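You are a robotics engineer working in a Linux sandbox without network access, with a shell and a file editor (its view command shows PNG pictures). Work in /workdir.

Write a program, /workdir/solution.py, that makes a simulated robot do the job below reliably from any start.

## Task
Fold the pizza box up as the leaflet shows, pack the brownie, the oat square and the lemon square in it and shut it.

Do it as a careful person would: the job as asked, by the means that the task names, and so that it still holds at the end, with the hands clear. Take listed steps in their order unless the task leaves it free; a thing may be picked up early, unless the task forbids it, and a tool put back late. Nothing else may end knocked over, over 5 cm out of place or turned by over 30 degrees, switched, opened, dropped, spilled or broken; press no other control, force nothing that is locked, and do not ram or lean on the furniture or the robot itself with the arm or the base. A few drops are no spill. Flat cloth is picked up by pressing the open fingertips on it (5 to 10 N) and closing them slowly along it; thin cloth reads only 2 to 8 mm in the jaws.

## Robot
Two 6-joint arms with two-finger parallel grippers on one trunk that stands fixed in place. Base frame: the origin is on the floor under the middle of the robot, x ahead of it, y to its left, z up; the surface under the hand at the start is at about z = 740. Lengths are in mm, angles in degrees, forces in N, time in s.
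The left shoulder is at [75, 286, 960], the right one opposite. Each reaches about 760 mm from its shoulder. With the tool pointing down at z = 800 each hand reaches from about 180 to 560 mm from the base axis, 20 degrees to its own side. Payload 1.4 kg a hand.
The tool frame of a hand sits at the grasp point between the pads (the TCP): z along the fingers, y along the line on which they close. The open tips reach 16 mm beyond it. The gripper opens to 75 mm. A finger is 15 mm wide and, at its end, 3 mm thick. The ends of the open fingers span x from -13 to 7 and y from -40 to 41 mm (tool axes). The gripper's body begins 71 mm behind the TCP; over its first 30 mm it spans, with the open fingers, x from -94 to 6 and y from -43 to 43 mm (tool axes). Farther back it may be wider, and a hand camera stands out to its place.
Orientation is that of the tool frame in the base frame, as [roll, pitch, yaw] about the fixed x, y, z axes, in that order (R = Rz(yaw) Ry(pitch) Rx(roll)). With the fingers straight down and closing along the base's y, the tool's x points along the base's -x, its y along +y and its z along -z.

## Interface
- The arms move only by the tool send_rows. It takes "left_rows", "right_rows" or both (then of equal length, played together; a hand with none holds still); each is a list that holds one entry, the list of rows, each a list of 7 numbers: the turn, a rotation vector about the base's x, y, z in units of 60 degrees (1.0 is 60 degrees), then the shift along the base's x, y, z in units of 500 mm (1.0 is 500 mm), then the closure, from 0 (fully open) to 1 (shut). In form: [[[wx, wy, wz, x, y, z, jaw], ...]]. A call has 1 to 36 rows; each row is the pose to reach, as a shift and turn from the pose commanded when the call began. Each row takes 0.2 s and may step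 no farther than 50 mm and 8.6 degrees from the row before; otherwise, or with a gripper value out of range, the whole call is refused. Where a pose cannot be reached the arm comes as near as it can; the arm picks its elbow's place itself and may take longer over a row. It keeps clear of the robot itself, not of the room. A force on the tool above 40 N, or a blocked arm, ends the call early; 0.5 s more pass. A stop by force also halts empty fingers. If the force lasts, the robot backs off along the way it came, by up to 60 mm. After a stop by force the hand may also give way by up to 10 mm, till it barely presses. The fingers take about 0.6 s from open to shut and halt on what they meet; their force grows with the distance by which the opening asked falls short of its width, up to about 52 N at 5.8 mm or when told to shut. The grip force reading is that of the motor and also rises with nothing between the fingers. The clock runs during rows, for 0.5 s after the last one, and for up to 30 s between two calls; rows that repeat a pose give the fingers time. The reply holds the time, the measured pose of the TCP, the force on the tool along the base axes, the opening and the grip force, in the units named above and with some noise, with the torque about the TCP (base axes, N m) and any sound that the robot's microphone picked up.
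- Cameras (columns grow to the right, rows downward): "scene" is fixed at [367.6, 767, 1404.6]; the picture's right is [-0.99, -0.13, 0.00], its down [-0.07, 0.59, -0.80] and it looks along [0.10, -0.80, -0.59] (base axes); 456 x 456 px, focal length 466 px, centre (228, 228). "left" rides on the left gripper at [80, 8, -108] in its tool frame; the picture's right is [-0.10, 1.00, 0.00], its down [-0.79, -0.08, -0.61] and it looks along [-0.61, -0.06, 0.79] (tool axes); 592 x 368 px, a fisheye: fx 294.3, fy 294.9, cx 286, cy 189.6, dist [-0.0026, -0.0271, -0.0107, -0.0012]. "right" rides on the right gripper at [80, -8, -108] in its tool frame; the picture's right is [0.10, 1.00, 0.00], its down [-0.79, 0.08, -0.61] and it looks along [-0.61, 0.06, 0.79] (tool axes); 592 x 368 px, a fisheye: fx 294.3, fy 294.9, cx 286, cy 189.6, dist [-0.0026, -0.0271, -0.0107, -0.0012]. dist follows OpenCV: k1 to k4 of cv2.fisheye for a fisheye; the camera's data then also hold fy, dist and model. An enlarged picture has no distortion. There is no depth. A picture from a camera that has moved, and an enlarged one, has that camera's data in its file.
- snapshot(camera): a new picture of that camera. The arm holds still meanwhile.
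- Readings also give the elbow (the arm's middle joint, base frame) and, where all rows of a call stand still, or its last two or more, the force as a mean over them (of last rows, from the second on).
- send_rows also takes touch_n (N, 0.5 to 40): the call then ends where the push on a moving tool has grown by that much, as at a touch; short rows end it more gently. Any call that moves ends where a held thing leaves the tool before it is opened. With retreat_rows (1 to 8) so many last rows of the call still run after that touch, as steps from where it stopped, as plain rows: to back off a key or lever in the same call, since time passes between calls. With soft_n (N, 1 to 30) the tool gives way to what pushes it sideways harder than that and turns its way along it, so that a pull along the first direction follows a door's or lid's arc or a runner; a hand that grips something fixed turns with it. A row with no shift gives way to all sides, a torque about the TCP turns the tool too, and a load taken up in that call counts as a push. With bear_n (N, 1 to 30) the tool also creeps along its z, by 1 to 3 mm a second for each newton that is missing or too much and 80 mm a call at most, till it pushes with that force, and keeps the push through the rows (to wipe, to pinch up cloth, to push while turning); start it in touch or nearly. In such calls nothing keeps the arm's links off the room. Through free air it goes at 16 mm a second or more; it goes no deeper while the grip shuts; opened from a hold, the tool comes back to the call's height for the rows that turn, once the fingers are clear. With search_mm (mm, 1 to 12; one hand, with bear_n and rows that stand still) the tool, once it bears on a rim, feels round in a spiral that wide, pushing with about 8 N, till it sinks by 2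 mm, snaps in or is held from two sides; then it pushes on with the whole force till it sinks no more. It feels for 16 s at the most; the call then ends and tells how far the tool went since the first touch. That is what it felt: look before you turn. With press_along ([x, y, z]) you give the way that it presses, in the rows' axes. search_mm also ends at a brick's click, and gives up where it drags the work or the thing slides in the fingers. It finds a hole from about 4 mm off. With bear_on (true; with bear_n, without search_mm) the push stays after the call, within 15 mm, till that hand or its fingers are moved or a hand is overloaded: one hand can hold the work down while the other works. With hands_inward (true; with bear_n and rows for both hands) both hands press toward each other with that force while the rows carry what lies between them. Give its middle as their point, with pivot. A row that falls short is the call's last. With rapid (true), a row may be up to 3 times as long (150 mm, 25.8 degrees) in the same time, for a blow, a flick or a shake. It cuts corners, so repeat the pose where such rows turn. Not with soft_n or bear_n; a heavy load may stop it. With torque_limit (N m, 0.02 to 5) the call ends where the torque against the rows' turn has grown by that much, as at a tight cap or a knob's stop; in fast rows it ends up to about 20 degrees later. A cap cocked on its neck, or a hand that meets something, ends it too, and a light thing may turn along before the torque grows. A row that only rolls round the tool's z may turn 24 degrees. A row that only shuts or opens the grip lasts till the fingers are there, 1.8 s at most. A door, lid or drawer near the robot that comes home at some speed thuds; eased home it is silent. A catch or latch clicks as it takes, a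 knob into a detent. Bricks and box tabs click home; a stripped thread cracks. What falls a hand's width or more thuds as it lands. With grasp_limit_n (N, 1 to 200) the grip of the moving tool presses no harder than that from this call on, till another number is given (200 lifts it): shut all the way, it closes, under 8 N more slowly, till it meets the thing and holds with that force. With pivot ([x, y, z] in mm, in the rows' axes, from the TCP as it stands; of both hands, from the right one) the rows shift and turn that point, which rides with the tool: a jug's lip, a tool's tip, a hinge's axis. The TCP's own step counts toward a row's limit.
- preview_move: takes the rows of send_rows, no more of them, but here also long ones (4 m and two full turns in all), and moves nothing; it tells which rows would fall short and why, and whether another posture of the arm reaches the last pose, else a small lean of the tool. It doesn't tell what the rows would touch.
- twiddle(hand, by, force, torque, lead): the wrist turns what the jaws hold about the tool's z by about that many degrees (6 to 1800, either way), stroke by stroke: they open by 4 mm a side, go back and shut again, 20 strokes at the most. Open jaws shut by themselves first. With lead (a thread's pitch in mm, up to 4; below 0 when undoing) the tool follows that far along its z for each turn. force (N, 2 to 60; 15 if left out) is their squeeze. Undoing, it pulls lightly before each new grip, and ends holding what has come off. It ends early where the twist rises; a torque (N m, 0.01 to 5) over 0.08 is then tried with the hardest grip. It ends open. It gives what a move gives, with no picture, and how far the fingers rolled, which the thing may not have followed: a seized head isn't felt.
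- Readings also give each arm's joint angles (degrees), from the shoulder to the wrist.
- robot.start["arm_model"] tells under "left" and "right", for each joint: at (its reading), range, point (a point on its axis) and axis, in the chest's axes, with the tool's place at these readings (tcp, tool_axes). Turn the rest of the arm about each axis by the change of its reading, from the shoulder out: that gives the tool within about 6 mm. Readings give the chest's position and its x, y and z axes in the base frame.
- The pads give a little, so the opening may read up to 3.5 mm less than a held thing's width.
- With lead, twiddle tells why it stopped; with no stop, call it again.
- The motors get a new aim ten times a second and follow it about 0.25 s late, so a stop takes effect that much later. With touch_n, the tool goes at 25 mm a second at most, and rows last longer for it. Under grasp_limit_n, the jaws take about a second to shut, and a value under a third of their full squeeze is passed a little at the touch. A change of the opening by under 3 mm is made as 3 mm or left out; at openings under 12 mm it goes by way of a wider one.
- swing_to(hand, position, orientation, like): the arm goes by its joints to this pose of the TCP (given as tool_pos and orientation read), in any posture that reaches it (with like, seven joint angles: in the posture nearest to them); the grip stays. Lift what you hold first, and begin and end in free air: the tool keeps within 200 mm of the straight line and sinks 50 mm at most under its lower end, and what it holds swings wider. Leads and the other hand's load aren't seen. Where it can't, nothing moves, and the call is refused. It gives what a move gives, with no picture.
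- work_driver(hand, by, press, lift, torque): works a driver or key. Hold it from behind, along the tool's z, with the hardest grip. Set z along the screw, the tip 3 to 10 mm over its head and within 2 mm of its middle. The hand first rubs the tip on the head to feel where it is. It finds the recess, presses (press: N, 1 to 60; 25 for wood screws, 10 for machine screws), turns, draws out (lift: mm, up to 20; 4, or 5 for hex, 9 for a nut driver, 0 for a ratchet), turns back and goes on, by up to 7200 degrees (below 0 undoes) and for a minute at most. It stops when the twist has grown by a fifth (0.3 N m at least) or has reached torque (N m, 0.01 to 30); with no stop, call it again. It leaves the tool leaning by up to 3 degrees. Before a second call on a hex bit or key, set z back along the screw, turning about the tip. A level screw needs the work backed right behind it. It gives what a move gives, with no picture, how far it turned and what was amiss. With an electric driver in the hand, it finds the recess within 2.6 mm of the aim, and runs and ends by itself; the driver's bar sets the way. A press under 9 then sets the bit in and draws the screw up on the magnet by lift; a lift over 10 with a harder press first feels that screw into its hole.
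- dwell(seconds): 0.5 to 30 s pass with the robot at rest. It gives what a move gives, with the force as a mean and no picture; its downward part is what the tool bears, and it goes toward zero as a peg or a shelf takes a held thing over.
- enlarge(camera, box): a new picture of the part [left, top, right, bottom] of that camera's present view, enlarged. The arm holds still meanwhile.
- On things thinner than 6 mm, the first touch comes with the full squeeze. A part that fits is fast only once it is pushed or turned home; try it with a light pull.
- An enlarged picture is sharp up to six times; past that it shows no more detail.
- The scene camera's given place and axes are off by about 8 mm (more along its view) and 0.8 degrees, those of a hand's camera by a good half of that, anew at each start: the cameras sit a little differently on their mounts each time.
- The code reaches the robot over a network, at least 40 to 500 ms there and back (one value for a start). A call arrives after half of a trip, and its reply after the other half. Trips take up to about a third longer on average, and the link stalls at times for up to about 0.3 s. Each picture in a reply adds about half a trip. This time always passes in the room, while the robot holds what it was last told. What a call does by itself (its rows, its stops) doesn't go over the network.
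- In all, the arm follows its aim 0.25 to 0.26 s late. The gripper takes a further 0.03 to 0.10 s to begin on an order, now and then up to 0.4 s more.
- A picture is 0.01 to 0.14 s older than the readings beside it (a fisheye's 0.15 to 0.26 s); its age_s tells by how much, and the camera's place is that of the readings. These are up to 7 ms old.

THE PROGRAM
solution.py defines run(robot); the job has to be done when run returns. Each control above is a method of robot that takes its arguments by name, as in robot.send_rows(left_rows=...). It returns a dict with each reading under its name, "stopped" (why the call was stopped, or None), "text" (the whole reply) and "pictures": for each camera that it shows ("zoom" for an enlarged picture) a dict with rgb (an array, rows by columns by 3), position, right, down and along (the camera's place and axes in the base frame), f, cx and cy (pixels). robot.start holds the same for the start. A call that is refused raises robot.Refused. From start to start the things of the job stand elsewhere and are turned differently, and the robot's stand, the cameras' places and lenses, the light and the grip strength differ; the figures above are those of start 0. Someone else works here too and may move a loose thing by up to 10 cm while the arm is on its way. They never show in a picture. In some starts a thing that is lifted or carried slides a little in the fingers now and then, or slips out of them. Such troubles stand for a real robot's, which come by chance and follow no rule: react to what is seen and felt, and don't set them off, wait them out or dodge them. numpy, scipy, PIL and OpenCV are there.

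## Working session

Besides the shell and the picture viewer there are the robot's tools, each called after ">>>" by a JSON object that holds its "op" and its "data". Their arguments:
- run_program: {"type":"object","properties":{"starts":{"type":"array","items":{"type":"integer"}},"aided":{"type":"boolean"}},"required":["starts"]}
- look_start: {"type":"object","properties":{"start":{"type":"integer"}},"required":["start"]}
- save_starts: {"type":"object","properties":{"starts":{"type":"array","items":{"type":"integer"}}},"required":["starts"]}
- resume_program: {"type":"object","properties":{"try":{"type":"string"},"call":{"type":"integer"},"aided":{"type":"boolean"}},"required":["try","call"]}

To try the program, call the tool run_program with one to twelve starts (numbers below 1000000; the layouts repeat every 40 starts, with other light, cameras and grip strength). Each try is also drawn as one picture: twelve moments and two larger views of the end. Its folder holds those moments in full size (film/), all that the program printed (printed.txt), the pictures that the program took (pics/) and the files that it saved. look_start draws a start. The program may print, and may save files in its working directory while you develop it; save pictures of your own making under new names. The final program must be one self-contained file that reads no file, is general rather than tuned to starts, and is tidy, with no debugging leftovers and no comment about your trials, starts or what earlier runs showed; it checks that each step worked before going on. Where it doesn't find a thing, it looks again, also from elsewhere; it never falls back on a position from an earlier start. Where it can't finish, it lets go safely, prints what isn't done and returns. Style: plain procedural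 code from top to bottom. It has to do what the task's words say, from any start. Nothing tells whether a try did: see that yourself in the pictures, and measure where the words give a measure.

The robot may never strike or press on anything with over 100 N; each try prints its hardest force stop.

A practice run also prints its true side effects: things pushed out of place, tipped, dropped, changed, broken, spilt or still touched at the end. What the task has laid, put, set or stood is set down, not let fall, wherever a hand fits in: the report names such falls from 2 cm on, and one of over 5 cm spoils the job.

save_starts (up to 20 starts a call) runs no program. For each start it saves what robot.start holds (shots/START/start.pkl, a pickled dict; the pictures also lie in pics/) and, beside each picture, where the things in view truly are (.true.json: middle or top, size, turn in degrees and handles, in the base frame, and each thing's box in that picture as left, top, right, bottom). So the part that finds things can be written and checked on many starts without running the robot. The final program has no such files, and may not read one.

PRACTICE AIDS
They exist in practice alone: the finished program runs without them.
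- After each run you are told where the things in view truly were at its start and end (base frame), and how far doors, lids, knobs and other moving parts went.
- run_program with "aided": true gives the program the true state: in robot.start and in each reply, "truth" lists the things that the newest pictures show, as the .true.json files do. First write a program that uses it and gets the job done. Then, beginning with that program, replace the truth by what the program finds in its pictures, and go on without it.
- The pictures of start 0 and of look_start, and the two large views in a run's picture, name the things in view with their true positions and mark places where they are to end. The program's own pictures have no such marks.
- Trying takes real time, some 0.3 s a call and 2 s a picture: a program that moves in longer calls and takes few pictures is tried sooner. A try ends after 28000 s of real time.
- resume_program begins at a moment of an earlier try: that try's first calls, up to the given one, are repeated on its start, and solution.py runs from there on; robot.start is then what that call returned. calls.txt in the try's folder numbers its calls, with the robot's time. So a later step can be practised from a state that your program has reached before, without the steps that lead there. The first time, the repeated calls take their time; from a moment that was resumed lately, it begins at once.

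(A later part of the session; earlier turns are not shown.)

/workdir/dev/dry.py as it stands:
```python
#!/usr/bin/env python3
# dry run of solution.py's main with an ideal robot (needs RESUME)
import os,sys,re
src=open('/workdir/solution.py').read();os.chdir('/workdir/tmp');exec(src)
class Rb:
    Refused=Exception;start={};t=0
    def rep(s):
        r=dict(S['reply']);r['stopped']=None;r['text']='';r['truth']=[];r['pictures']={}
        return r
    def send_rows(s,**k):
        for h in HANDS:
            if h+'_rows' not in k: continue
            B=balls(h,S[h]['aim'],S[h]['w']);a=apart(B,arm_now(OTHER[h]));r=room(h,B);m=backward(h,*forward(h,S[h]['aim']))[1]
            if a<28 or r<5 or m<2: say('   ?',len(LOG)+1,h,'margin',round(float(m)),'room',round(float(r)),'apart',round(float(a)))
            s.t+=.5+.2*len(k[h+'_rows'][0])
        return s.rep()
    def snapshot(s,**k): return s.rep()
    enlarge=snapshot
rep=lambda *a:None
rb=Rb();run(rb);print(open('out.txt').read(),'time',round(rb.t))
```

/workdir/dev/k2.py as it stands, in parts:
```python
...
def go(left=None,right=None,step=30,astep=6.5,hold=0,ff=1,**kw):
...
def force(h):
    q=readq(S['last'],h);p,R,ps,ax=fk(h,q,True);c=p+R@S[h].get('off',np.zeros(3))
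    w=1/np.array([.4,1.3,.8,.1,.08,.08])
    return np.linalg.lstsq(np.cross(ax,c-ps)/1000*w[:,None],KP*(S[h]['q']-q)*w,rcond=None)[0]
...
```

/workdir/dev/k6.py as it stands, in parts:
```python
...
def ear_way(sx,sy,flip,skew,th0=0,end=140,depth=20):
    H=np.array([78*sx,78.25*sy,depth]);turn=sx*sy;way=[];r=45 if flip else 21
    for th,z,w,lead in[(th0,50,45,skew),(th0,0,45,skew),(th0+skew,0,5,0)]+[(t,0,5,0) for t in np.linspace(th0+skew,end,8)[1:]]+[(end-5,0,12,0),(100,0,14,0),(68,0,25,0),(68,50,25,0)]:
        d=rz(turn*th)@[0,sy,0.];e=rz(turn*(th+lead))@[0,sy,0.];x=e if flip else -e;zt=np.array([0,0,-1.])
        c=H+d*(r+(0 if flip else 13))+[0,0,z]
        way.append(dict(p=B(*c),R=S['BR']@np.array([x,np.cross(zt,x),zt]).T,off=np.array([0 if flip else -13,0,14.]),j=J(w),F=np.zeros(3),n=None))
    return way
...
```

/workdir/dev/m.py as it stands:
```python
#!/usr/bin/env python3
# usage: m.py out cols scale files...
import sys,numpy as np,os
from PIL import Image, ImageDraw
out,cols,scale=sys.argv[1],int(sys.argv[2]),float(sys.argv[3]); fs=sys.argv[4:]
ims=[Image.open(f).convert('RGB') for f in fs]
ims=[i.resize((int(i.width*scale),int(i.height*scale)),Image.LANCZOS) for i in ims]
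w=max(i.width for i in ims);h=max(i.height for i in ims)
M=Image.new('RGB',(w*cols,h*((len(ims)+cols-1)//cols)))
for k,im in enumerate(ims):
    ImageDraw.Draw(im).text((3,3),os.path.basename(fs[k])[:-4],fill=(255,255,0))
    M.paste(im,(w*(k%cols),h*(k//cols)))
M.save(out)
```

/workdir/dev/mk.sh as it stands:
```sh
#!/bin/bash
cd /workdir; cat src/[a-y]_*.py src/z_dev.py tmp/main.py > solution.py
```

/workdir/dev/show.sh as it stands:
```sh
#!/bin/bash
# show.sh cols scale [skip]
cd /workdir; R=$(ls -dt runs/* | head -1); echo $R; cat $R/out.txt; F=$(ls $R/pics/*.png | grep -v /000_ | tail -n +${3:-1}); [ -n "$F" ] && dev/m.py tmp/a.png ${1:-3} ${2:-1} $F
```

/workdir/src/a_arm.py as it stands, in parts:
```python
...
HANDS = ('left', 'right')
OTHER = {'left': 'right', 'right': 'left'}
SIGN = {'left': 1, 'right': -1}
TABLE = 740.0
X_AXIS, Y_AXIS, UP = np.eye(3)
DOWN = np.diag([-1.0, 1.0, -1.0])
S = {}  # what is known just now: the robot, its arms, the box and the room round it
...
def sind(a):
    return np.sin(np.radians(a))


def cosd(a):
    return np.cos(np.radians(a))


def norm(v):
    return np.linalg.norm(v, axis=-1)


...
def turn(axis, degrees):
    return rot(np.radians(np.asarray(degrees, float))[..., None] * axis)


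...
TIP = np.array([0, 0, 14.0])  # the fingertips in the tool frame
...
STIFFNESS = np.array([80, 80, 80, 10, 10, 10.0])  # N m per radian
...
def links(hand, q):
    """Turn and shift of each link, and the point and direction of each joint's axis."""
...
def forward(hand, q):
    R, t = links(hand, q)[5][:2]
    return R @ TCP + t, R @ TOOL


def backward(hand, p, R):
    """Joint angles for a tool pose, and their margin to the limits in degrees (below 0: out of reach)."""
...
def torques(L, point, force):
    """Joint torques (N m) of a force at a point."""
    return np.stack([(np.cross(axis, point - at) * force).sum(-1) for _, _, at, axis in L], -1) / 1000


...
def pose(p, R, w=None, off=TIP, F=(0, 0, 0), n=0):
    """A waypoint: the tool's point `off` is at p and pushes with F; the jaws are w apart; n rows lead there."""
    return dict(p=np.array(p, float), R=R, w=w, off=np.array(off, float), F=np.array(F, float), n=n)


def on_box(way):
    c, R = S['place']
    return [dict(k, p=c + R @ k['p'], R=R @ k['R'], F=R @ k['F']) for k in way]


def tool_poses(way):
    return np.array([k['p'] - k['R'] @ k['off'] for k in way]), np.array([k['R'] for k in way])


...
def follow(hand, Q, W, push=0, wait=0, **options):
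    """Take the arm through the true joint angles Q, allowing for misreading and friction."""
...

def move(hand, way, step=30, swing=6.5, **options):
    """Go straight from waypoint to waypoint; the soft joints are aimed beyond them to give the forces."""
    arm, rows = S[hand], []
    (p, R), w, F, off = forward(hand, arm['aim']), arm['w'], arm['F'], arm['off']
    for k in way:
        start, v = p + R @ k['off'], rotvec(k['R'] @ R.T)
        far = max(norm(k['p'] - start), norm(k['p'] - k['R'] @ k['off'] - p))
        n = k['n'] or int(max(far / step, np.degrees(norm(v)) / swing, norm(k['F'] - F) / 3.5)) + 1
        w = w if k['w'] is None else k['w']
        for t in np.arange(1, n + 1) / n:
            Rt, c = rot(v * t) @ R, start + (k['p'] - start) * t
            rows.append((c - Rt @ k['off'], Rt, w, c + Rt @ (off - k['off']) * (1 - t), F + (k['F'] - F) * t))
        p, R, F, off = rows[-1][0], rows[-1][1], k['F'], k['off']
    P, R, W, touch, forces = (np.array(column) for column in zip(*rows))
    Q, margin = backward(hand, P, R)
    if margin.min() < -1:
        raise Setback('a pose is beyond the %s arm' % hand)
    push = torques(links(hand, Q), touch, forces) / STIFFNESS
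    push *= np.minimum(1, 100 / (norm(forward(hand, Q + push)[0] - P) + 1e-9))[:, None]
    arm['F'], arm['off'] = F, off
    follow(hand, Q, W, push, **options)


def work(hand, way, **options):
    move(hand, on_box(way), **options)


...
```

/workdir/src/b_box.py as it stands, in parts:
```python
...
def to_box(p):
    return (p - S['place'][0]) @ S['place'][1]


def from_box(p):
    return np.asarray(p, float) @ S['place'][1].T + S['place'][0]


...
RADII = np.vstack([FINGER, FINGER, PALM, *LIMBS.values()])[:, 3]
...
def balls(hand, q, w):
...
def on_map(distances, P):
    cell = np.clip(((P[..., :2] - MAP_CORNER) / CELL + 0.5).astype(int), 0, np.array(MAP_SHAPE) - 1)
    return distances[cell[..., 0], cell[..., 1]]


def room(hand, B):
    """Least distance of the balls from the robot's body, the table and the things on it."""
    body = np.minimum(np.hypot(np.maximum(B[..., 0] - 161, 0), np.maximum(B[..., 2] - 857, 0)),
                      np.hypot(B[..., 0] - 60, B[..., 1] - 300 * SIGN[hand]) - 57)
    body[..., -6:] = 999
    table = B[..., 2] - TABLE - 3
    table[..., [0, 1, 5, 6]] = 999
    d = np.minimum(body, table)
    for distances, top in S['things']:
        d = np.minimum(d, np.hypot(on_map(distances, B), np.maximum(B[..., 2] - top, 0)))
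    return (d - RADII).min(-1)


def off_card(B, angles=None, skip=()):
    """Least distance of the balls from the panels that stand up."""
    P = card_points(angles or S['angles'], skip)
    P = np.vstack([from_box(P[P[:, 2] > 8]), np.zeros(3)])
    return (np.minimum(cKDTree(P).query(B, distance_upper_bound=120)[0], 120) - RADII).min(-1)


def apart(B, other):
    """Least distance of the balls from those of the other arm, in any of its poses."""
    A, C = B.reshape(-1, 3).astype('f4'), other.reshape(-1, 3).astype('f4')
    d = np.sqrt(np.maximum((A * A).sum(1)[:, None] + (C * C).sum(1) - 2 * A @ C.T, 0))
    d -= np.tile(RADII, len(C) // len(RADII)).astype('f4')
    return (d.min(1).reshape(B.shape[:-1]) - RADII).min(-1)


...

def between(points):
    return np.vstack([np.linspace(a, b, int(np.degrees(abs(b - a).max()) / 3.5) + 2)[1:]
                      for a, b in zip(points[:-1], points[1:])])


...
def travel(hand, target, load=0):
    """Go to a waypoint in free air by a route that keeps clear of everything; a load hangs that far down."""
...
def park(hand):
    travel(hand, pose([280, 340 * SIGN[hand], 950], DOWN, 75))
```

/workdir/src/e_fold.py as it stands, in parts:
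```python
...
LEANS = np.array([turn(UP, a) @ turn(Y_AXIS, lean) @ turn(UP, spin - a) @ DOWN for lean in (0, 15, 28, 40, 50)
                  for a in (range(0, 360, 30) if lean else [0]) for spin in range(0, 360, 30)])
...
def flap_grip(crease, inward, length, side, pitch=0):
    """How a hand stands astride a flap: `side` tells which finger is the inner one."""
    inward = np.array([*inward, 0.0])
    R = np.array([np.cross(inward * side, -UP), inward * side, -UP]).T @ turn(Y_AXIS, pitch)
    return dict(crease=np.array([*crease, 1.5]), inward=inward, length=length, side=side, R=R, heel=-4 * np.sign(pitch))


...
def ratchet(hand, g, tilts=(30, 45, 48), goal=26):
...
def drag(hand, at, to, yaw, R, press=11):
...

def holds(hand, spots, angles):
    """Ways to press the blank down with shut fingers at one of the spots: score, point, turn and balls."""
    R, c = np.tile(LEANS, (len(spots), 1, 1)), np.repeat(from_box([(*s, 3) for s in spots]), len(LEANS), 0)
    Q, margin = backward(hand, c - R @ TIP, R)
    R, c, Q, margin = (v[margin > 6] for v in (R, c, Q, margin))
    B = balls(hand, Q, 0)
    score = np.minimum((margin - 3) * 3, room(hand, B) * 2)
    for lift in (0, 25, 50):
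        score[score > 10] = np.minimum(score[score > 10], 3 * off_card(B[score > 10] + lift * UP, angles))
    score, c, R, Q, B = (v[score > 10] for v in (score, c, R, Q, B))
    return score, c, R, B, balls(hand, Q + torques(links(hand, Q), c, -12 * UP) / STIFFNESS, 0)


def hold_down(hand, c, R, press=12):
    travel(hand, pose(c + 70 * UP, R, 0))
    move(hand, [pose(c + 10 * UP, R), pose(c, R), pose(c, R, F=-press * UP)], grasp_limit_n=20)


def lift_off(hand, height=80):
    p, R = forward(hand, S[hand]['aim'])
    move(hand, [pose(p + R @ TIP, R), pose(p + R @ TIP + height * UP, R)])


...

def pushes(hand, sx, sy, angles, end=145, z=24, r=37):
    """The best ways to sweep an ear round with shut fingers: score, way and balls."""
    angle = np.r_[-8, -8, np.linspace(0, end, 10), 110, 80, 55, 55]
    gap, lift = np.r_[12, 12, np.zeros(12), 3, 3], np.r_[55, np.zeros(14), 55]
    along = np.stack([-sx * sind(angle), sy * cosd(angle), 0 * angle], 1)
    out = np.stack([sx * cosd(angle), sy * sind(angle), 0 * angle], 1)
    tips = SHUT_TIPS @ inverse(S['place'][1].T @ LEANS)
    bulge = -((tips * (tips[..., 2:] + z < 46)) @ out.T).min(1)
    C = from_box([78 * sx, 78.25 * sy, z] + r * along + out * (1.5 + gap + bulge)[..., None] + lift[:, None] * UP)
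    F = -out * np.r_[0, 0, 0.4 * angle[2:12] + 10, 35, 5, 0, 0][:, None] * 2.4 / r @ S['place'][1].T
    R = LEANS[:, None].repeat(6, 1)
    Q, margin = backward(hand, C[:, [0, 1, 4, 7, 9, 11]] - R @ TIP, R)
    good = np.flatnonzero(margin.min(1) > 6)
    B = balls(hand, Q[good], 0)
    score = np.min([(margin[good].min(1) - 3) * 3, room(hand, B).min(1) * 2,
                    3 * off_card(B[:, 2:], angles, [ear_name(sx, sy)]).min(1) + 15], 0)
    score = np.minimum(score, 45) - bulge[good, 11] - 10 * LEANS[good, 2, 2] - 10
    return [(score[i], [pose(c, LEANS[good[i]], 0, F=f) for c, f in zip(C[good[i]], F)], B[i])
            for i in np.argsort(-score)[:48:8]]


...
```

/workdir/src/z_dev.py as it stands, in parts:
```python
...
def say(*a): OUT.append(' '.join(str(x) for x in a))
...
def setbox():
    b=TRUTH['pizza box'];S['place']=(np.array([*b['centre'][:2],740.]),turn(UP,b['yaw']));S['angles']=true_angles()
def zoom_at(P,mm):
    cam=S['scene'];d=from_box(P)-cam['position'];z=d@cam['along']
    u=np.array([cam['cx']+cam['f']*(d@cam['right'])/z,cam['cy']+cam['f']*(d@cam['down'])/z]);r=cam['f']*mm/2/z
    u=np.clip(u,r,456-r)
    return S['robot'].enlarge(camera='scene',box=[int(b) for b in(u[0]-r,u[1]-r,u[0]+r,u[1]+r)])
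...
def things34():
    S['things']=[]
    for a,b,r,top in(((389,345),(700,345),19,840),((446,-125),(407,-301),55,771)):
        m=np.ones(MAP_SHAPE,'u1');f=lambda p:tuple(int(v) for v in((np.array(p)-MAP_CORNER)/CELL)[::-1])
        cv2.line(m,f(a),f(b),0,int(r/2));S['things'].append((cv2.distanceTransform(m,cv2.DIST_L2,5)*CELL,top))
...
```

```bash
cd /workdir && dev/show.sh 2 1.3 | cut -c1-210
```

```text
runs/031_start34
ear -1 -1 left 32 hold [-35. 112.   3.] [ 0.   0.8 -0.6] push [ 0.2 -0.1 -1. ] [ 0.   1.  -0.1]
62 turned l -49,-53,24 e-15,8,4 F-1,2,-2 w0.0 | 424,129,-82 lbe-8 lfe2 ls99 rbe-9 rfe-9 rs84
63 off l -57,-113,79 e-2,1,1 F0,-1,4 w0.0 | 424,128,-81 ls84
ear 1 -1 right 38 hold [-35. 112.   3.] [ 0.1 -0.2 -1. ] push [ 0.3 -0.  -1. ] [ 0.5 -0.9  0.1]
70 turned r 50,-53,24 e30,-9,1 F-0,5,-2 w0.0 | 441,125,-77 rfe82 rs89
71 off r 55,-110,79 e1,0,-1 F-0,-1,2 w0.0 | 441,125,-77 rfe39
ear -1 1 left 38 hold [  35. -160.    3.] [ 0.2  0.4 -0.9] push [ 0.2  0.4 -0.9] [-0.8 -0.4 -0.4]
!! 76 right hand out of reach, approached as far as the arm can: row 8 (row 8: the arm would meet the robot's body; short by 10.0 mm and 2.0 degrees)
llow
    send(hand, np.vstack([Q] + [Q[-1]] * wait), list(W) + [W[-1]] * wait, **options)
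    ~~~~^^^^^^^^^^^^^^^^^^^^^^^^^^^^^^^^^^^^^^^^^^^^^^^^^^^^^^^^^^^^^^^^^^^^^^^^^^^^
  File "solution.py", line 179, in send
    raise Setback(reply['stopped'] or 'the %s arm fell short' % hand)
<run_path>.Setback: the right arm fell short

ls: cannot access 'runs/031_start34/pics/*.png': No such file or directory
```

```bash
cd /workdir && python3 - <<'E'
import re
s=open('src/b_box.py').read()
a=s.index('def room(hand, B)');b=s.index('def off_card')
s=s[:a]+'''def off_body(hand, B):
    """Least distance of the balls from the robot's chest and shoulder."""
    d = np.minimum(np.hypot(np.maximum(B[..., 0] - 161, 0), np.maximum(B[..., 2] - 857, 0)),
                   np.hypot(B[..., 0] - 60, B[..., 1] - 300 * SIGN[hand]) - 57)
    return (d - RADII)[..., :-6].min(-1)


def room(hand, B):
    """Least distance of the balls from the robot's body, the table and the things on it."""
    d = B[..., 2] - TABLE - 3
    d[..., [0, 1, 5, 6]] = 999
    for distances, top in S['things']:
        d = np.minimum(d, np.hypot(on_map(distances, B), np.maximum(B[..., 2] - top, 0)))
    return np.minimum((d - RADII).min(-1), off_body(hand, B))


'''+s[b:]
s=s.replace('''def between(points):''','''def reach(hand, way):
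    """Joint angles, their margins and the balls along a way, and the balls where its forces aim the arm."""
    P, R = tool_poses(way)
    Q, margin = backward(hand, P, R)
    W = [k['w'] or 0 for k in way]
    push = overshoot(hand, Q, np.array([k['p'] for k in way]), np.array([k['F'] for k in way]))
    return Q, margin, balls(hand, Q, W), balls(hand, Q + push, W)


def between(points):''')
open('src/b_box.py','w').write(s)
s=open('src/a_arm.py').read()
s=s.replace('''    push = torques(links(hand, Q), touch, forces) / STIFFNESS
    push *= np.minimum(1, 100 / (norm(forward(hand, Q + push)[0] - P) + 1e-9))[:, None]
    arm['F'], arm['off'] = F, off
    follow(hand, Q, W, push, **options)''','''    arm['F'], arm['off'] = F, off
    follow(hand, Q, W, overshoot(hand, Q, touch, forces), **options)''')
s=s.replace('''def move(hand, way''','''def overshoot(hand, Q, point, force):
    """How far the soft joints must be aimed beyond Q to push with that force."""
    push = torques(links(hand, Q), point, force) / STIFFNESS
    return push * np.minimum(1, 100 / (norm(forward(hand, Q + push)[0] - forward(hand, Q)[0]) + 1e-9))[..., None]


def move(hand, way''').replace('Go straight from waypoint to waypoint; the soft joints are aimed beyond them to give the forces.','Go straight from waypoint to waypoint.')
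open('src/a_arm.py','w').write(s)
s=open('src/e_fold.py').read()
a=s.index('def holds(');b=s.index('def hold_down')
s=s[:a]+'''def holds(hand, spots, angles, press):
    """Ways to press the blank down with shut fingers at one of the spots: score, point, turn and balls."""
    R, c = np.tile(LEANS, (len(spots), 1, 1)), np.repeat(from_box([(*s, 3) for s in spots]), len(LEANS), 0)
    Q, margin = backward(hand, c - R @ TIP, R)
    R, c, Q, margin = (v[margin > 6] for v in (R, c, Q, margin))
    B, aimed = balls(hand, Q, 0), balls(hand, Q + overshoot(hand, Q, c, -press * UP), 0)
    score = np.min([(margin - 3) * 3, room(hand, B) * 2, off_body(hand, aimed) * 2], 0)
    for lift in (0, 25, 50):
        score[score > 10] = np.minimum(score[score > 10], 3 * off_card(B[score > 10] + lift * UP, angles))
    return [v[score > 10] for v in (score, c, R, B, aimed)]


def best_hold(options, other):
    score, c, R, B, aimed = options
    if not len(score):
        return -99, None, None
    gap = np.minimum(apart(B, other), apart(aimed, other)) - 15
    total = np.minimum(np.minimum(score, gap), 36) + 0.02 * (np.minimum(score, 60) + np.minimum(gap, 60))
    return total.max(), c[total.argmax()], R[total.argmax()]


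'''+s[b:]
s=s.replace('def hold_down(hand, c, R, press=12)','def hold_down(hand, c, R, press)')
a=s.index('def pushes(')
s=s[:a]+'''def ear_way(sx, sy, flip, skew, end, start=-5):
    """Straddle an ear from above, clamp it, turn it about its crease and back, and let go."""
    def at(angle, z, w, lead=0, n=0):
        out, x = turn(UP, sx * sy * angle) @ [0, sy, 0], turn(UP, sx * sy * (angle + lead)) @ [0, sy * flip, 0]
        return pose([78 * sx, 78.25 * sy, 21 + z] + out * (45 if flip > 0 else 34), np.array([x, np.cross(-UP, x), -UP]).T, w,
                    (0 if flip > 0 else -13, 0, 14), n=n)

    way = [at(start, 50, 45, skew), at(start, 0, 45, skew), at(start + skew, 0, 0, n=5)]
    way += [at(angle, 2, 0) for angle in np.linspace(start + skew, end, 8)[1:]]
    return way + [at(110, 2, 0), at(90, 2, 0), at(70, 1, 0), at(70, 1, 22, n=2), at(70, 50, 22)]


def plan_ear(hand, sx, sy):
    best = (-np.inf,)
    for flip, skew, end in [(f, s, e) for f in (-1, 1) for s in (0, 15, 30, 45) for e in (144, 134, 124)]:
        way = on_box(ear_way(sx, sy, flip, skew, end))
        Q, margin, B, _ = reach(hand, way)
        score = min(margin.min() * 6, room(hand, B).min() * 2, 36) - skew / 5 + (end - 144) / 2
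        if score > best[0] and abs(np.diff(Q[:, 5])).max() < 2:
            best = (score, way, B, (flip, skew, end))
    return best


def fold_ear(sx, sy):
    best, spots = (-np.inf,), [(x, y) for x in (-35, 0, 35) for y in (-160, -112, -30, 0, 30, 112, 160)]
    for hand in HANDS:
        plan = plan_ear(hand, sx, sy)
        if plan[0] > max(best[0], 0):
            far = [s for s in spots if np.hypot(s[0] - 78 * sx, s[1] - 78 * sy) > 110]
            score, c, R = best_hold(holds(OTHER[hand], far, S['angles'], 9), plan[2])
            if min(score, plan[0]) > best[0]:
                best = (min(score, plan[0]), hand, plan[1], c, R, plan[3])
    total, hand, way, c, R, kind = best
    say('ear',sx,sy,hand,round(total),kind,'hold',to_box(c),R[:,2])
    hold_down(OTHER[hand], c, R, 9)
    travel(hand, way[0])
    move(hand, way[1:10], grasp_limit_n=30)
    rep('turned', hand)
    move(hand, way[10:])
    rep('off', hand)
    park(hand)
    lift_off(OTHER[hand])
    park(OTHER[hand])


'''
s=re.sub(r'SHUT_TIPS = .*?\n\n\n','\n\n',s,flags=re.S)
open('src/e_fold.py','w').write(s)
E
cat > tmp/main.py <<'E'
RESUME=('029_start34',53)
def main():
    things34();setbox();park('left')
    for e in((-1,-1),(1,-1),(-1,1),(1,1)): fold_ear(*e);setbox()
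    zoom_at((0,0,0),400)
    drag('left',(0,0),(405,150),-90,turn(UP,90)@DOWN)
    g=flap_grip((-10,-128.6),(0,1),49.8,1);g['names']=['wall top','inner wall']
    ratchet('left',g,(42,48));setbox()
    zoom_at((0,-50,0),300);rep('end')
E
dev/mk.sh; time python3 dev/dry.py
```

```text
ear -1 -1 left 12 (-1, 45, 144) hold [ 35. 160.   3.] [ 0.3  0.6 -0.8]
ear 1 -1 left 21 (1, 0, 144) hold [ 35. 160.   3.] [ 0.3  0.6 -0.8]
   ? 66 left margin 17 room 58 apart 16
ear -1 1 left 26 (-1, 0, 124) hold [  35. -112.    3.] [ 0.1  0.2 -1. ]
ear 1 1 left 27 (1, 45, 144) hold [  35. -112.    3.] [ 0.2  0.4 -0.9]
   ? 92 left margin 35 room -1 apart 303
   ? 93 left margin 31 room -4 apart 313
   ? 94 left margin 32 room -1 apart 313
   ? 96 left margin 30 room 1 apart 313
   ? 97 left margin 31 room -4 apart 313
   ? 99 left margin 30 room 1 apart 313
   ? 100 left margin 31 room -4 apart 313
   ? 102 left margin 30 room 1 apart 313
   ? 103 left margin 31 room -4 apart 313
   ? 105 left margin 30 room 1 apart 313
   ? 106 left margin 31 room -4 apart 313
   ? 108 left margin 30 room 1 apart 313
   ? 109 left margin 31 room -4 apart 313
   ? 111 left margin 30 room 1 apart 313
   ? 112 left margin 31 room -4 apart 313
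   ? 114 left margin 30 room 1 apart 313
 time 180
real	0m4.189s
user	0m4.382s
sys	0m0.600s
```

>>> {"op": "resume_program", "data": {"try": "029_start34", "call": 53, "aided": true}}

```text
start 34: the program ran to its end; ended at 297 s after 43 calls; force stops 0; side effects: none; picture: runs/032_start34/film.png
truly, at the start (base frame, mm): pizza box middle [347.0, 99.0, 741.0], turned -90.0 degrees; brownie middle [446.0, -125.0, 761.0], turned 171.0 degrees; pizza box inside top [348.0, 99.0, 743.0], turned -90.0 degrees; oat square middle [426.0, -213.0, 761.0], turned 161.0 degrees; lemon square middle [407.0, -301.0, 761.0], turned 170.0 degrees; pizza box right front ear middle [239.0, -1.0, 741.0], turned to -0.0 degrees (shut 90.0, open 0.0); pizza box front wall middle [241.0, 99.0, 741.0], turned to -0.0 degrees (shut 90.0, open 0.0); pizza box wall top middle [215.0, 99.0, 741.0], turned to -0.0 degrees (shut 90.0, open 0.0); pizza box right side middle [347.0, -2.0, 741.0], turned to 0.0 degrees (shut 90.0, open 0.0); pizza box inner wall middle [188.0, 99.0, 741.0], turned to -0.0 degrees (shut 90.0, open 0.0); pizza box left front ear middle [239.0, 199.0, 741.0], turned to -0.0 degrees (shut 90.0, open 0.0); pizza box left side middle [347.0, 199.0, 741.0], turned to 0.0 degrees (shut 90.0, open 0.0); pizza box right back ear middle [451.0, -1.0, 741.0], turned to 0.0 degrees (shut 90.0, open 0.0); pizza box back wall middle [452.0, 99.0, 741.0], turned to -0.0 degrees (shut 90.0, open 0.0); serving board middle [426.0, -213.0, 746.0], turned 167.0 degrees; pizza box left back ear middle [451.0, 199.0, 741.0], turned to 0.0 degrees (shut 90.0, open 0.0)
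truly, at the end (base frame, mm): pizza box middle [408.0, 139.0, 742.0], turned -89.0 degrees; brownie middle [446.0, -125.0, 761.0], turned 171.0 degrees; pizza box inside top [409.0, 139.0, 743.0], turned -89.0 degrees; oat square middle [426.0, -213.0, 761.0], turned 161.0 degrees; lemon square middle [407.0, -301.0, 761.0], turned 170.0 degrees; pizza box inner wall middle [249.0, 137.0, 744.0], turned to -1.1 degrees (shut 90.0, open 0.0); pizza box wall top middle [275.0, 137.0, 742.0], turned to 5.6 degrees (shut 90.0, open 0.0); pizza box front wall middle [302.0, 138.0, 742.0], turned to -0.2 degrees (shut 90.0, open 0.0); pizza box left front ear middle [320.0, 189.0, 768.0], turned to 72.3 degrees (shut 90.0, open 0.0); pizza box right front ear middle [321.0, 87.0, 768.0], turned to 71.9 degrees (shut 90.0, open 0.0); pizza box left side middle [406.0, 218.0, 765.0], turned to 84.2 degrees (shut 90.0, open 0.0); pizza box right side middle [409.0, 61.0, 765.0], turned to 84.3 degrees (shut 90.0, open 0.0); carbon cartridge middle [389.0, 345.0, 790.0], turned -90.0 degrees; pizza box left back ear middle [498.0, 197.0, 767.0], turned to 60.8 degrees (shut 90.0, open 0.0); pizza box right back ear middle [494.0, 87.0, 767.0], turned to 72.8 degrees (shut 90.0, open 0.0); pizza box back wall middle [513.0, 141.0, 741.0], turned to 0.0 degrees (shut 90.0, open 0.0)
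truly, parts that move: pizza box right front ear turns from 90 (shut) to 0 (open) degrees: -0 at the start, -8.9 to 139.8 on the way, 71.9 at the end; pizza box front wall turns from 90 (shut) to 0 (open) degrees: -0 at the start, -13.1 to 0.4 on the way, -0.2 at the end; pizza box wall top turns from 90 (shut) to 0 (open) degrees: -0 at the start, -13.3 to 5.6 on the way, 5.6 at the end; pizza box right side turns from 90 (shut) to 0 (open) degrees: 0 at the start, 0 to 92 on the way, 84.3 at the end; pizza box inner wall turns from 90 (shut) to 0 (open) degrees: -0 at the start, -13.6 to 0.1 on the way, -1.1 at the end; pizza box left front ear turns from 90 (shut) to 0 (open) degrees: -0 at the start, -8.1 to 143.3 on the way, 72.3 at the end; pizza box left side turns from 90 (shut) to 0 (open) degrees: 0 at the start, 0 to 87.8 on the way, 84.2 at the end; pizza box right back ear turns from 90 (shut) to 0 (open) degrees: 0 at the start, -9.1 to 144.1 on the way, 72.8 at the end
```

```bash
cd /workdir && dev/show.sh 2 1.3 | cut -c1-210
```

```text
runs/032_start34
ear -1 -1 left 12 (-1, 45, 144) hold [ 35. 160.   3.] [ 0.3  0.6 -0.8]
58 turned l -58,-51,23 e-0,0,-3 F-0,-0,3 w2.2 | 371,142,-92 bw-4 lbe-8 lfe143 ls88 l3 rbe-9 rfe-9 rs84
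59 off l -46,-90,71 e2,1,1 F-0,-0,4 w22.2 | 371,142,-92 lfe72 ls84
ear 1 -1 left 22 (1, 0, 144) hold [ 35. 160.   3.] [ 0.3  0.6 -0.8]
66 turned l 52,-42,23 e-5,-0,-1 F0,0,0 w2.2 | 372,143,-92 t1 l1 rfe140 rs88
67 off l 36,-94,71 e-2,2,1 F1,-0,4 w22.2 | 372,143,-92 rfe72 rs84
ear -1 1 left 26 (-1, 0, 124) hold [  35. -160.    3.] [-0.2  0.4 -0.9]
74 turned l -50,59,23 e5,-12,-5 F-2,2,1 w2.2 | 363,143,-91 t2 fw-13 iw-14 lbe123 ls86 l-1 wt-13
75 off l -46,90,71 e-1,0,-0 F-0,0,3 w22.6 | 361,143,-91 t6 bw-2 fw-9 iw-12 lbe61 ls84 wt-11
ear 1 1 left 26 (1, 45, 144) hold [  -0. -112.    3.] [ 0.2  0.4 -0.9]
82 turned l 52,42,23 e-4,-2,-1 F1,0,1 w2.6 | 369,146,-91 fw-2 rbe144 rs86 wt1
83 off l 36,94,71 e-4,2,1 F0,-0,2 w22.2 | 369,146,-91 rbe73 rs84
91 drag l -2,4,63 e-1,1,1 F-0,0,2 w60.3 | 401,148,-90 
93 press l -10,-116,3 e-0,-2,-0 F-1,3,-20 w66.2 | 401,148,-90 
94 squeeze l -10,-116,3 e-1,-3,-0 F-1,4,-23 w62.2 | 401,148,-90 
95 tilt l -10,-125,3 e10,16,-9 F-1,-1,-15 w34.8 | 408,139,-89 iw-1 rfe105 rs92 wt6
!! 96 stopped in row 10 (left hand): the arm was blocked (hand on something outside); the commanded pose is now the measured one
^^^^^^^^^^^^^^^^^^^^^^^^^^^^^^^^^^^^^^^^^^^^^^^^^^^^^^^^^^^^^^^^^^^^^^^^^^^^
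  File "solution.py", line 179, in send
    raise Setback(reply['stopped'] or 'the %s arm fell short' % hand)
<run_path>.Setback: stopped in row 10 (left hand): the arm was blocked (hand on something outside); the commanded pose is now the measured one
```

View /workdir/runs/032_start34/film.png

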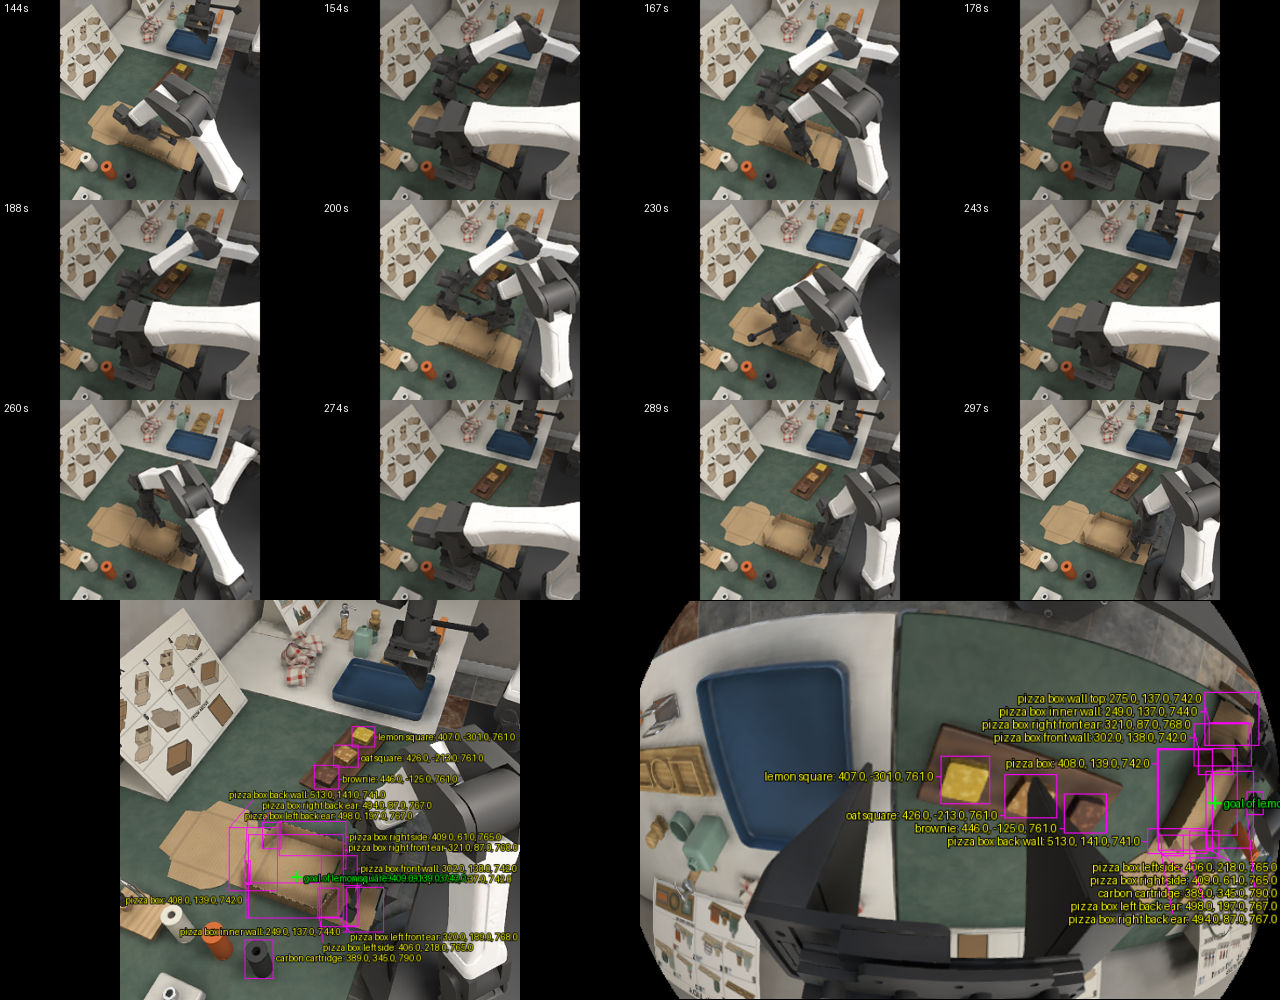

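```bash
cd /workdir
cat >> src/e_fold.py <<'E'
def tip_way(sx, lean, cam, angle):
    """Clamp a side wall, tip the tray onto its front strip, so that the table bends that, and set it down."""
    R = turn(X_AXIS, -lean) @ turn(UP, 90 * cam) @ DOWN
    grip, hinge = np.array([79.5 * sx, -15, 14]), np.array([0, -81.6, 0])

    def at(a, press):
        return pose(hinge + turn(X_AXIS, a) @ (grip - hinge), turn(X_AXIS, a) @ R, 0, F=-press * UP)

    up = [at(a, 4) for a in np.linspace(0, angle, 7)[1:]]
    return ([pose(grip + 65 * UP, R, 45), pose(grip, R, 45), pose(grip, R, 0, n=5)] + up,
            up[-2::-1] + [at(0, 0), pose(grip, R, 35, n=3), pose(grip + 65 * UP, R, 35)])


def strip_point(front, top, r):
    """(y, z) on the outer face of the inner wall, r from its crease, with the front wall and the top folded so far."""
    def along(a):
        return np.array([-cosd(a), sind(a)])

    return [-81.6, 1.5] + 47 * along(front) + 6.7 * along(front + top / 2) + r * along(front + top) + 1.5 * along(front + top - 90)


def roll_way(cam, pitch, x, front, top):
    """Lift the front strip by its edge, push it up and over the ears, and pinch the double wall."""
    R = turn(Y_AXIS, pitch) @ turn(UP, 90 - 90 * cam) @ DOWN

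    def at(y, z, w, finger, F=(0, 0), n=0):
        return pose([x, y, z], R, w, (-4 * np.sign(pitch) * cam, finger * cam * w / 2, 14), (0, *F), n)

    y, z = strip_point(front, top, 46)
    rise = [at(y - 12, z + 45, 70, -1), at(y - 12, max(z - 14, 4), 70, -1), at(y, max(z - 14, 4), 70, -1, (3, 0))]
    for a in np.linspace(front, 90, 10)[1:]:
        b = top + 0.4 * (a - front)
        y, z = strip_point(a, b, 46) - [0, 14] if a + b < 90 else strip_point(a, b, 32)
        rise.append(at(y, z, np.interp(a, [25, 55], [70, 40]), -1, (np.interp(a, [20, 90], [4, 6]), np.interp(a, [20, 70], [1.5, 0]))))
    over = [at(*strip_point(91, b, 32) - [3 * sind(b), 0], 40, -1, np.array([cosd(b) + 0.3, -sind(b)]) * (3 + b / 18))
            for b in (48, 60, 72, 84, 96)]
    y, z = strip_point(91, 100, 32)
    swap = [at(y - 3, z, w, -1, (1, -8), 1) for w in (30, 20, 10, 3)] + [at(y, z, w, 1, (1, -8), 1) for w in (3, 12, 24, 36, 48, 58, 62)]
    down = [at(*strip_point(90, b, 32), w, 1, (0, -f), 2) for b, w, f in
            ((112, 58, 9), (124, 48, 9), (136, 38, 9), (148, 29, 8), (160, 21, 6), (172, 14, 4), (180, 8, 3))]
    return rise, over, swap, down


E
cat > tmp/main.py <<'E'
RESUME=('032_start34',91)
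def main():
    things34();setbox()
    up,back=tip_way(-1,15,1,45)
    Q,m,B,_=reach('left',on_box(up));say('tip',m.min(),room('left',B).min())
    travel('left',on_box(up)[0]);work('left',up[1:],grasp_limit_n=200,swing=5);rep('tipped','left');zoom_at((0,0,60),450)
    work('left',back,swing=5);rep('down','left');setbox()
    A=S['angles'];best=(-99,)
    for pitch in(15,25,35,45):
      for x in(10,25,40):
        ways=roll_way(-1,pitch,x,A['front wall'],A['wall top']+A['inner wall'])
        Q,m,B,_=reach('right',on_box(sum(ways,[])));sc=min(m.min()*4,room('right',B).min()*2,30)-pitch/10-x/20
        if sc>best[0]: best=(sc,ways,B,pitch,x)
    sc,ways,B,pitch,x=best
    hs,c,R=best_hold(holds('left',[(x,y) for x in(-25,0,20) for y in(20,45,112)],A,20),B)
    say('roll',sc,pitch,x,hs,to_box(c),R[:,2])
    hold_down('left',c,R,20);travel('right',on_box(ways[0])[0])
    work('right',ways[0][1:6],grasp_limit_n=200);rep('rise','right')
    work('right',ways[0][6:]);rep('rise','right')
    work('right',ways[1]);rep('over','right')
    work('right',ways[2]);rep('swap','right')
    work('right',ways[3][:3]);rep('down','right');zoom_at((0,-50,20),250)
    work('right',ways[3][3:]);rep('down','right')
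    k=ways[3][-1];work('right',[dict(k,w=0,n=3)]);rep('pinch','right');say(S['reply']['text'][-200:])
    work('right',[dict(k,w=35,F=np.zeros(3),n=3),dict(k,w=35,F=np.zeros(3),p=k['p']+70*UP)]);rep('off','right')
    park('right');lift_off('left');park('left');zoom_at((0,0,20),300);rep('end')
E
dev/mk.sh; time python3 dev/dry.py
```

```text
tip 18.813296650439238 27.94199082170981
roll 27.0 25 10 20.54548828901156 [ 20. 112.   3.] [-0.  -0.8 -0.6]

 time 46
real	0m4.719s
user	0m2.806s
sys	0m0.771s
```

```bash
cd /workdir && sed -i 's/for x in(-25,0,20) for y in(20,45,112)/for x in(-35,-20,0,20) for y in(10,25,40,50)/' tmp/main.py && dev/mk.sh; time python3 dev/dry.py
```

```text
tip 18.813296650439238 27.94199082170981
roll 27.0 25 10 9.099743014973392 [-20.  50.   3.] [-0.  -0.5 -0.9]
   ? 100 right margin 21 room 119 apart 28
   ? 101 right margin 20 room 88 apart 26

 time 44
real	0m4.775s
user	0m4.112s
sys	0m1.066s
```

>>> {"op": "resume_program", "data": {"try": "032_start34", "call": 91, "aided": true}}

```text
start 34: the program ran to its end; ended at 335 s after 20 calls; force stops 0; side effects: none; picture: runs/033_start34/film.png
truly, at the start (base frame, mm): pizza box middle [347.0, 99.0, 741.0], turned -90.0 degrees; brownie middle [446.0, -125.0, 761.0], turned 171.0 degrees; pizza box inside top [348.0, 99.0, 743.0], turned -90.0 degrees; oat square middle [426.0, -213.0, 761.0], turned 161.0 degrees; lemon square middle [407.0, -301.0, 761.0], turned 170.0 degrees; pizza box right front ear middle [239.0, -1.0, 741.0], turned to -0.0 degrees (shut 90.0, open 0.0); pizza box front wall middle [241.0, 99.0, 741.0], turned to -0.0 degrees (shut 90.0, open 0.0); pizza box wall top middle [215.0, 99.0, 741.0], turned to -0.0 degrees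 (shut 90.0, open 0.0); pizza box right side middle [347.0, -2.0, 741.0], turned to 0.0 degrees (shut 90.0, open 0.0); pizza box inner wall middle [188.0, 99.0, 741.0], turned to -0.0 degrees (shut 90.0, open 0.0); pizza box left front ear middle [239.0, 199.0, 741.0], turned to -0.0 degrees (shut 90.0, open 0.0); pizza box left side middle [347.0, 199.0, 741.0], turned to 0.0 degrees (shut 90.0, open 0.0); pizza box right back ear middle [451.0, -1.0, 741.0], turned to 0.0 degrees (shut 90.0, open 0.0); pizza box back wall middle [452.0, 99.0, 741.0], turned to -0.0 degrees (shut 90.0, open 0.0); serving board middle [426.0, -213.0, 746.0], turned 167.0 degrees; pizza box left back ear middle [451.0, 199.0, 741.0], turned to 0.0 degrees (shut 90.0, open 0.0)
truly, at the end (base frame, mm): pizza box middle [398.0, 146.0, 741.0], turned -90.0 degrees; brownie middle [446.0, -125.0, 761.0], turned 171.0 degrees; pizza box inside top [400.0, 146.0, 743.0], turned -90.0 degrees; oat square middle [426.0, -213.0, 761.0], turned 161.0 degrees; lemon square middle [407.0, -301.0, 761.0], turned 170.0 degrees; carbon cartridge middle [389.0, 345.0, 790.0], turned -90.0 degrees; pizza box left front ear middle [315.0, 195.0, 768.0], turned to 82.4 degrees (shut 90.0, open 0.0); pizza box inner wall middle [303.0, 145.0, 799.0], turned to 61.9 degrees (shut 90.0, open 0.0); pizza box left side middle [397.0, 224.0, 765.0], turned to 84.1 degrees (shut 90.0, open 0.0); mineral cartridge middle [474.0, 345.0, 790.0], turned -90.0 degrees; pizza box wall top middle [286.0, 145.0, 781.0], turned to 28.2 degrees (shut 90.0, open 0.0); seal ring middle [349.0, 493.0, 762.0], turned -90.0 degrees; pizza box front wall middle [301.0, 145.0, 760.0], turned to 50.4 degrees (shut 90.0,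 open 0.0); serving board middle [426.0, -213.0, 746.0], turned 167.0 degrees; pizza box right front ear middle [316.0, 95.0, 768.0], turned to 82.1 degrees (shut 90.0, open 0.0); pizza box left back ear middle [489.0, 202.0, 767.0], turned to 60.8 degrees (shut 90.0, open 0.0)
truly, parts that move: pizza box right front ear turns from 90 (shut) to 0 (open) degrees: -0 at the start, -8.9 to 139.8 on the way, 82.1 at the end; pizza box front wall turns from 90 (shut) to 0 (open) degrees: -0 at the start, -13.1 to 95.1 on the way, 50.4 at the end; pizza box wall top turns from 90 (shut) to 0 (open) degrees: -0 at the start, -13.3 to 56.8 on the way, 28.2 at the end; pizza box right side turns from 90 (shut) to 0 (open) degrees: 0 at the start, 0 to 88.7 on the way, 83.7 at the end; pizza box inner wall turns from 90 (shut) to 0 (open) degrees: -0 at the start, -13.6 to 108.9 on the way, 61.9 at the end; pizza box left front ear turns from 90 (shut) to 0 (open) degrees: -0 at the start, -8.1 to 143.3 on the way, 82.4 at the end; pizza box left side turns from 90 (shut) to 0 (open) degrees: 0 at the start, 0 to 88.6 on the way, 84.1 at the end; pizza box right back ear turns from 90 (shut) to 0 (open) degrees: 0 at the start, -9.1 to 144.1 on the way, 72.9 at the end
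```

```bash
cd /workdir && dev/show.sh 3 1 | cut -c1-210
```

```text
runs/033_start34
tip 18.813296650439238 27.94199082170981
93 tipped l -79,-44,57 e4,-11,-3 F-1,3,-8 w2.2 | 371,144,-88 t42 bw-2 fw42 lbe61 lfe82 ls86 rbe73 rfe75 rs79
95 down l -79,-15,79 e0,0,-0 F-0,1,4 w35.1 | 398,146,-89 fw15 lfe73 ls85 rfe71
roll 27.25 15 25 -4.49264547530371 [-20.  50.   3.] [ 0.3 -0.6 -0.8]
99 rise r 25,-152,58 e2,9,4 F-0,4,2 w55.5 | 399,146,-89 fw41 iw8 lfe76 ls80 rfe73 wt9
100 rise r 25,-64,83 e1,13,0 F-0,4,1 w40.7 | 399,146,-89 fw95 iw12 lfe115 ls77 rfe110 rs75 wt17
101 over r 25,-47,50 e0,10,5 F-1,1,-11 w40.3 | 399,146,-89 iw28 lfe118 rfe118 rs78 wt48
102 swap r 25,-44,48 e-1,46,2 F1,-7,-0 w61.0 | 399,146,-89 fw81 iw68 lfe88 ls87 rfe88 rs87 wt52
103 down r 25,-52,29 e1,22,-9 F1,-3,-6 w37.4 | 399,146,-89 fw89 iw106 ls89 rs89 wt57
105 down r 25,-73,17 e2,19,-5 F0,-3,-1 w7.8 | 399,146,-89 iw109 wt54
106 pinch r 25,-73,17 e2,14,-6 F-0,-2,-2 w0.0 | 399,145,-89 
[186.1, -94.2, 1104.1]
right joints allow a turn about the tool's z of: [150.0, -90.0]
chest position: [-0.5, -0.1, 960.2]
chest axes: [[1.0, 0.0, 0.0003], [0.0, 1.0, 0.0001], [-0.0003, -0.0001, 1.0]]
107 off r 25,-73,87 e-0,3,1 F0,-1,3 w35.1 | 398,146,-90 fw51 iw62 lfe83 ls84 rfe82 rs84 wt28
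111 end | 398,146,-90 
```

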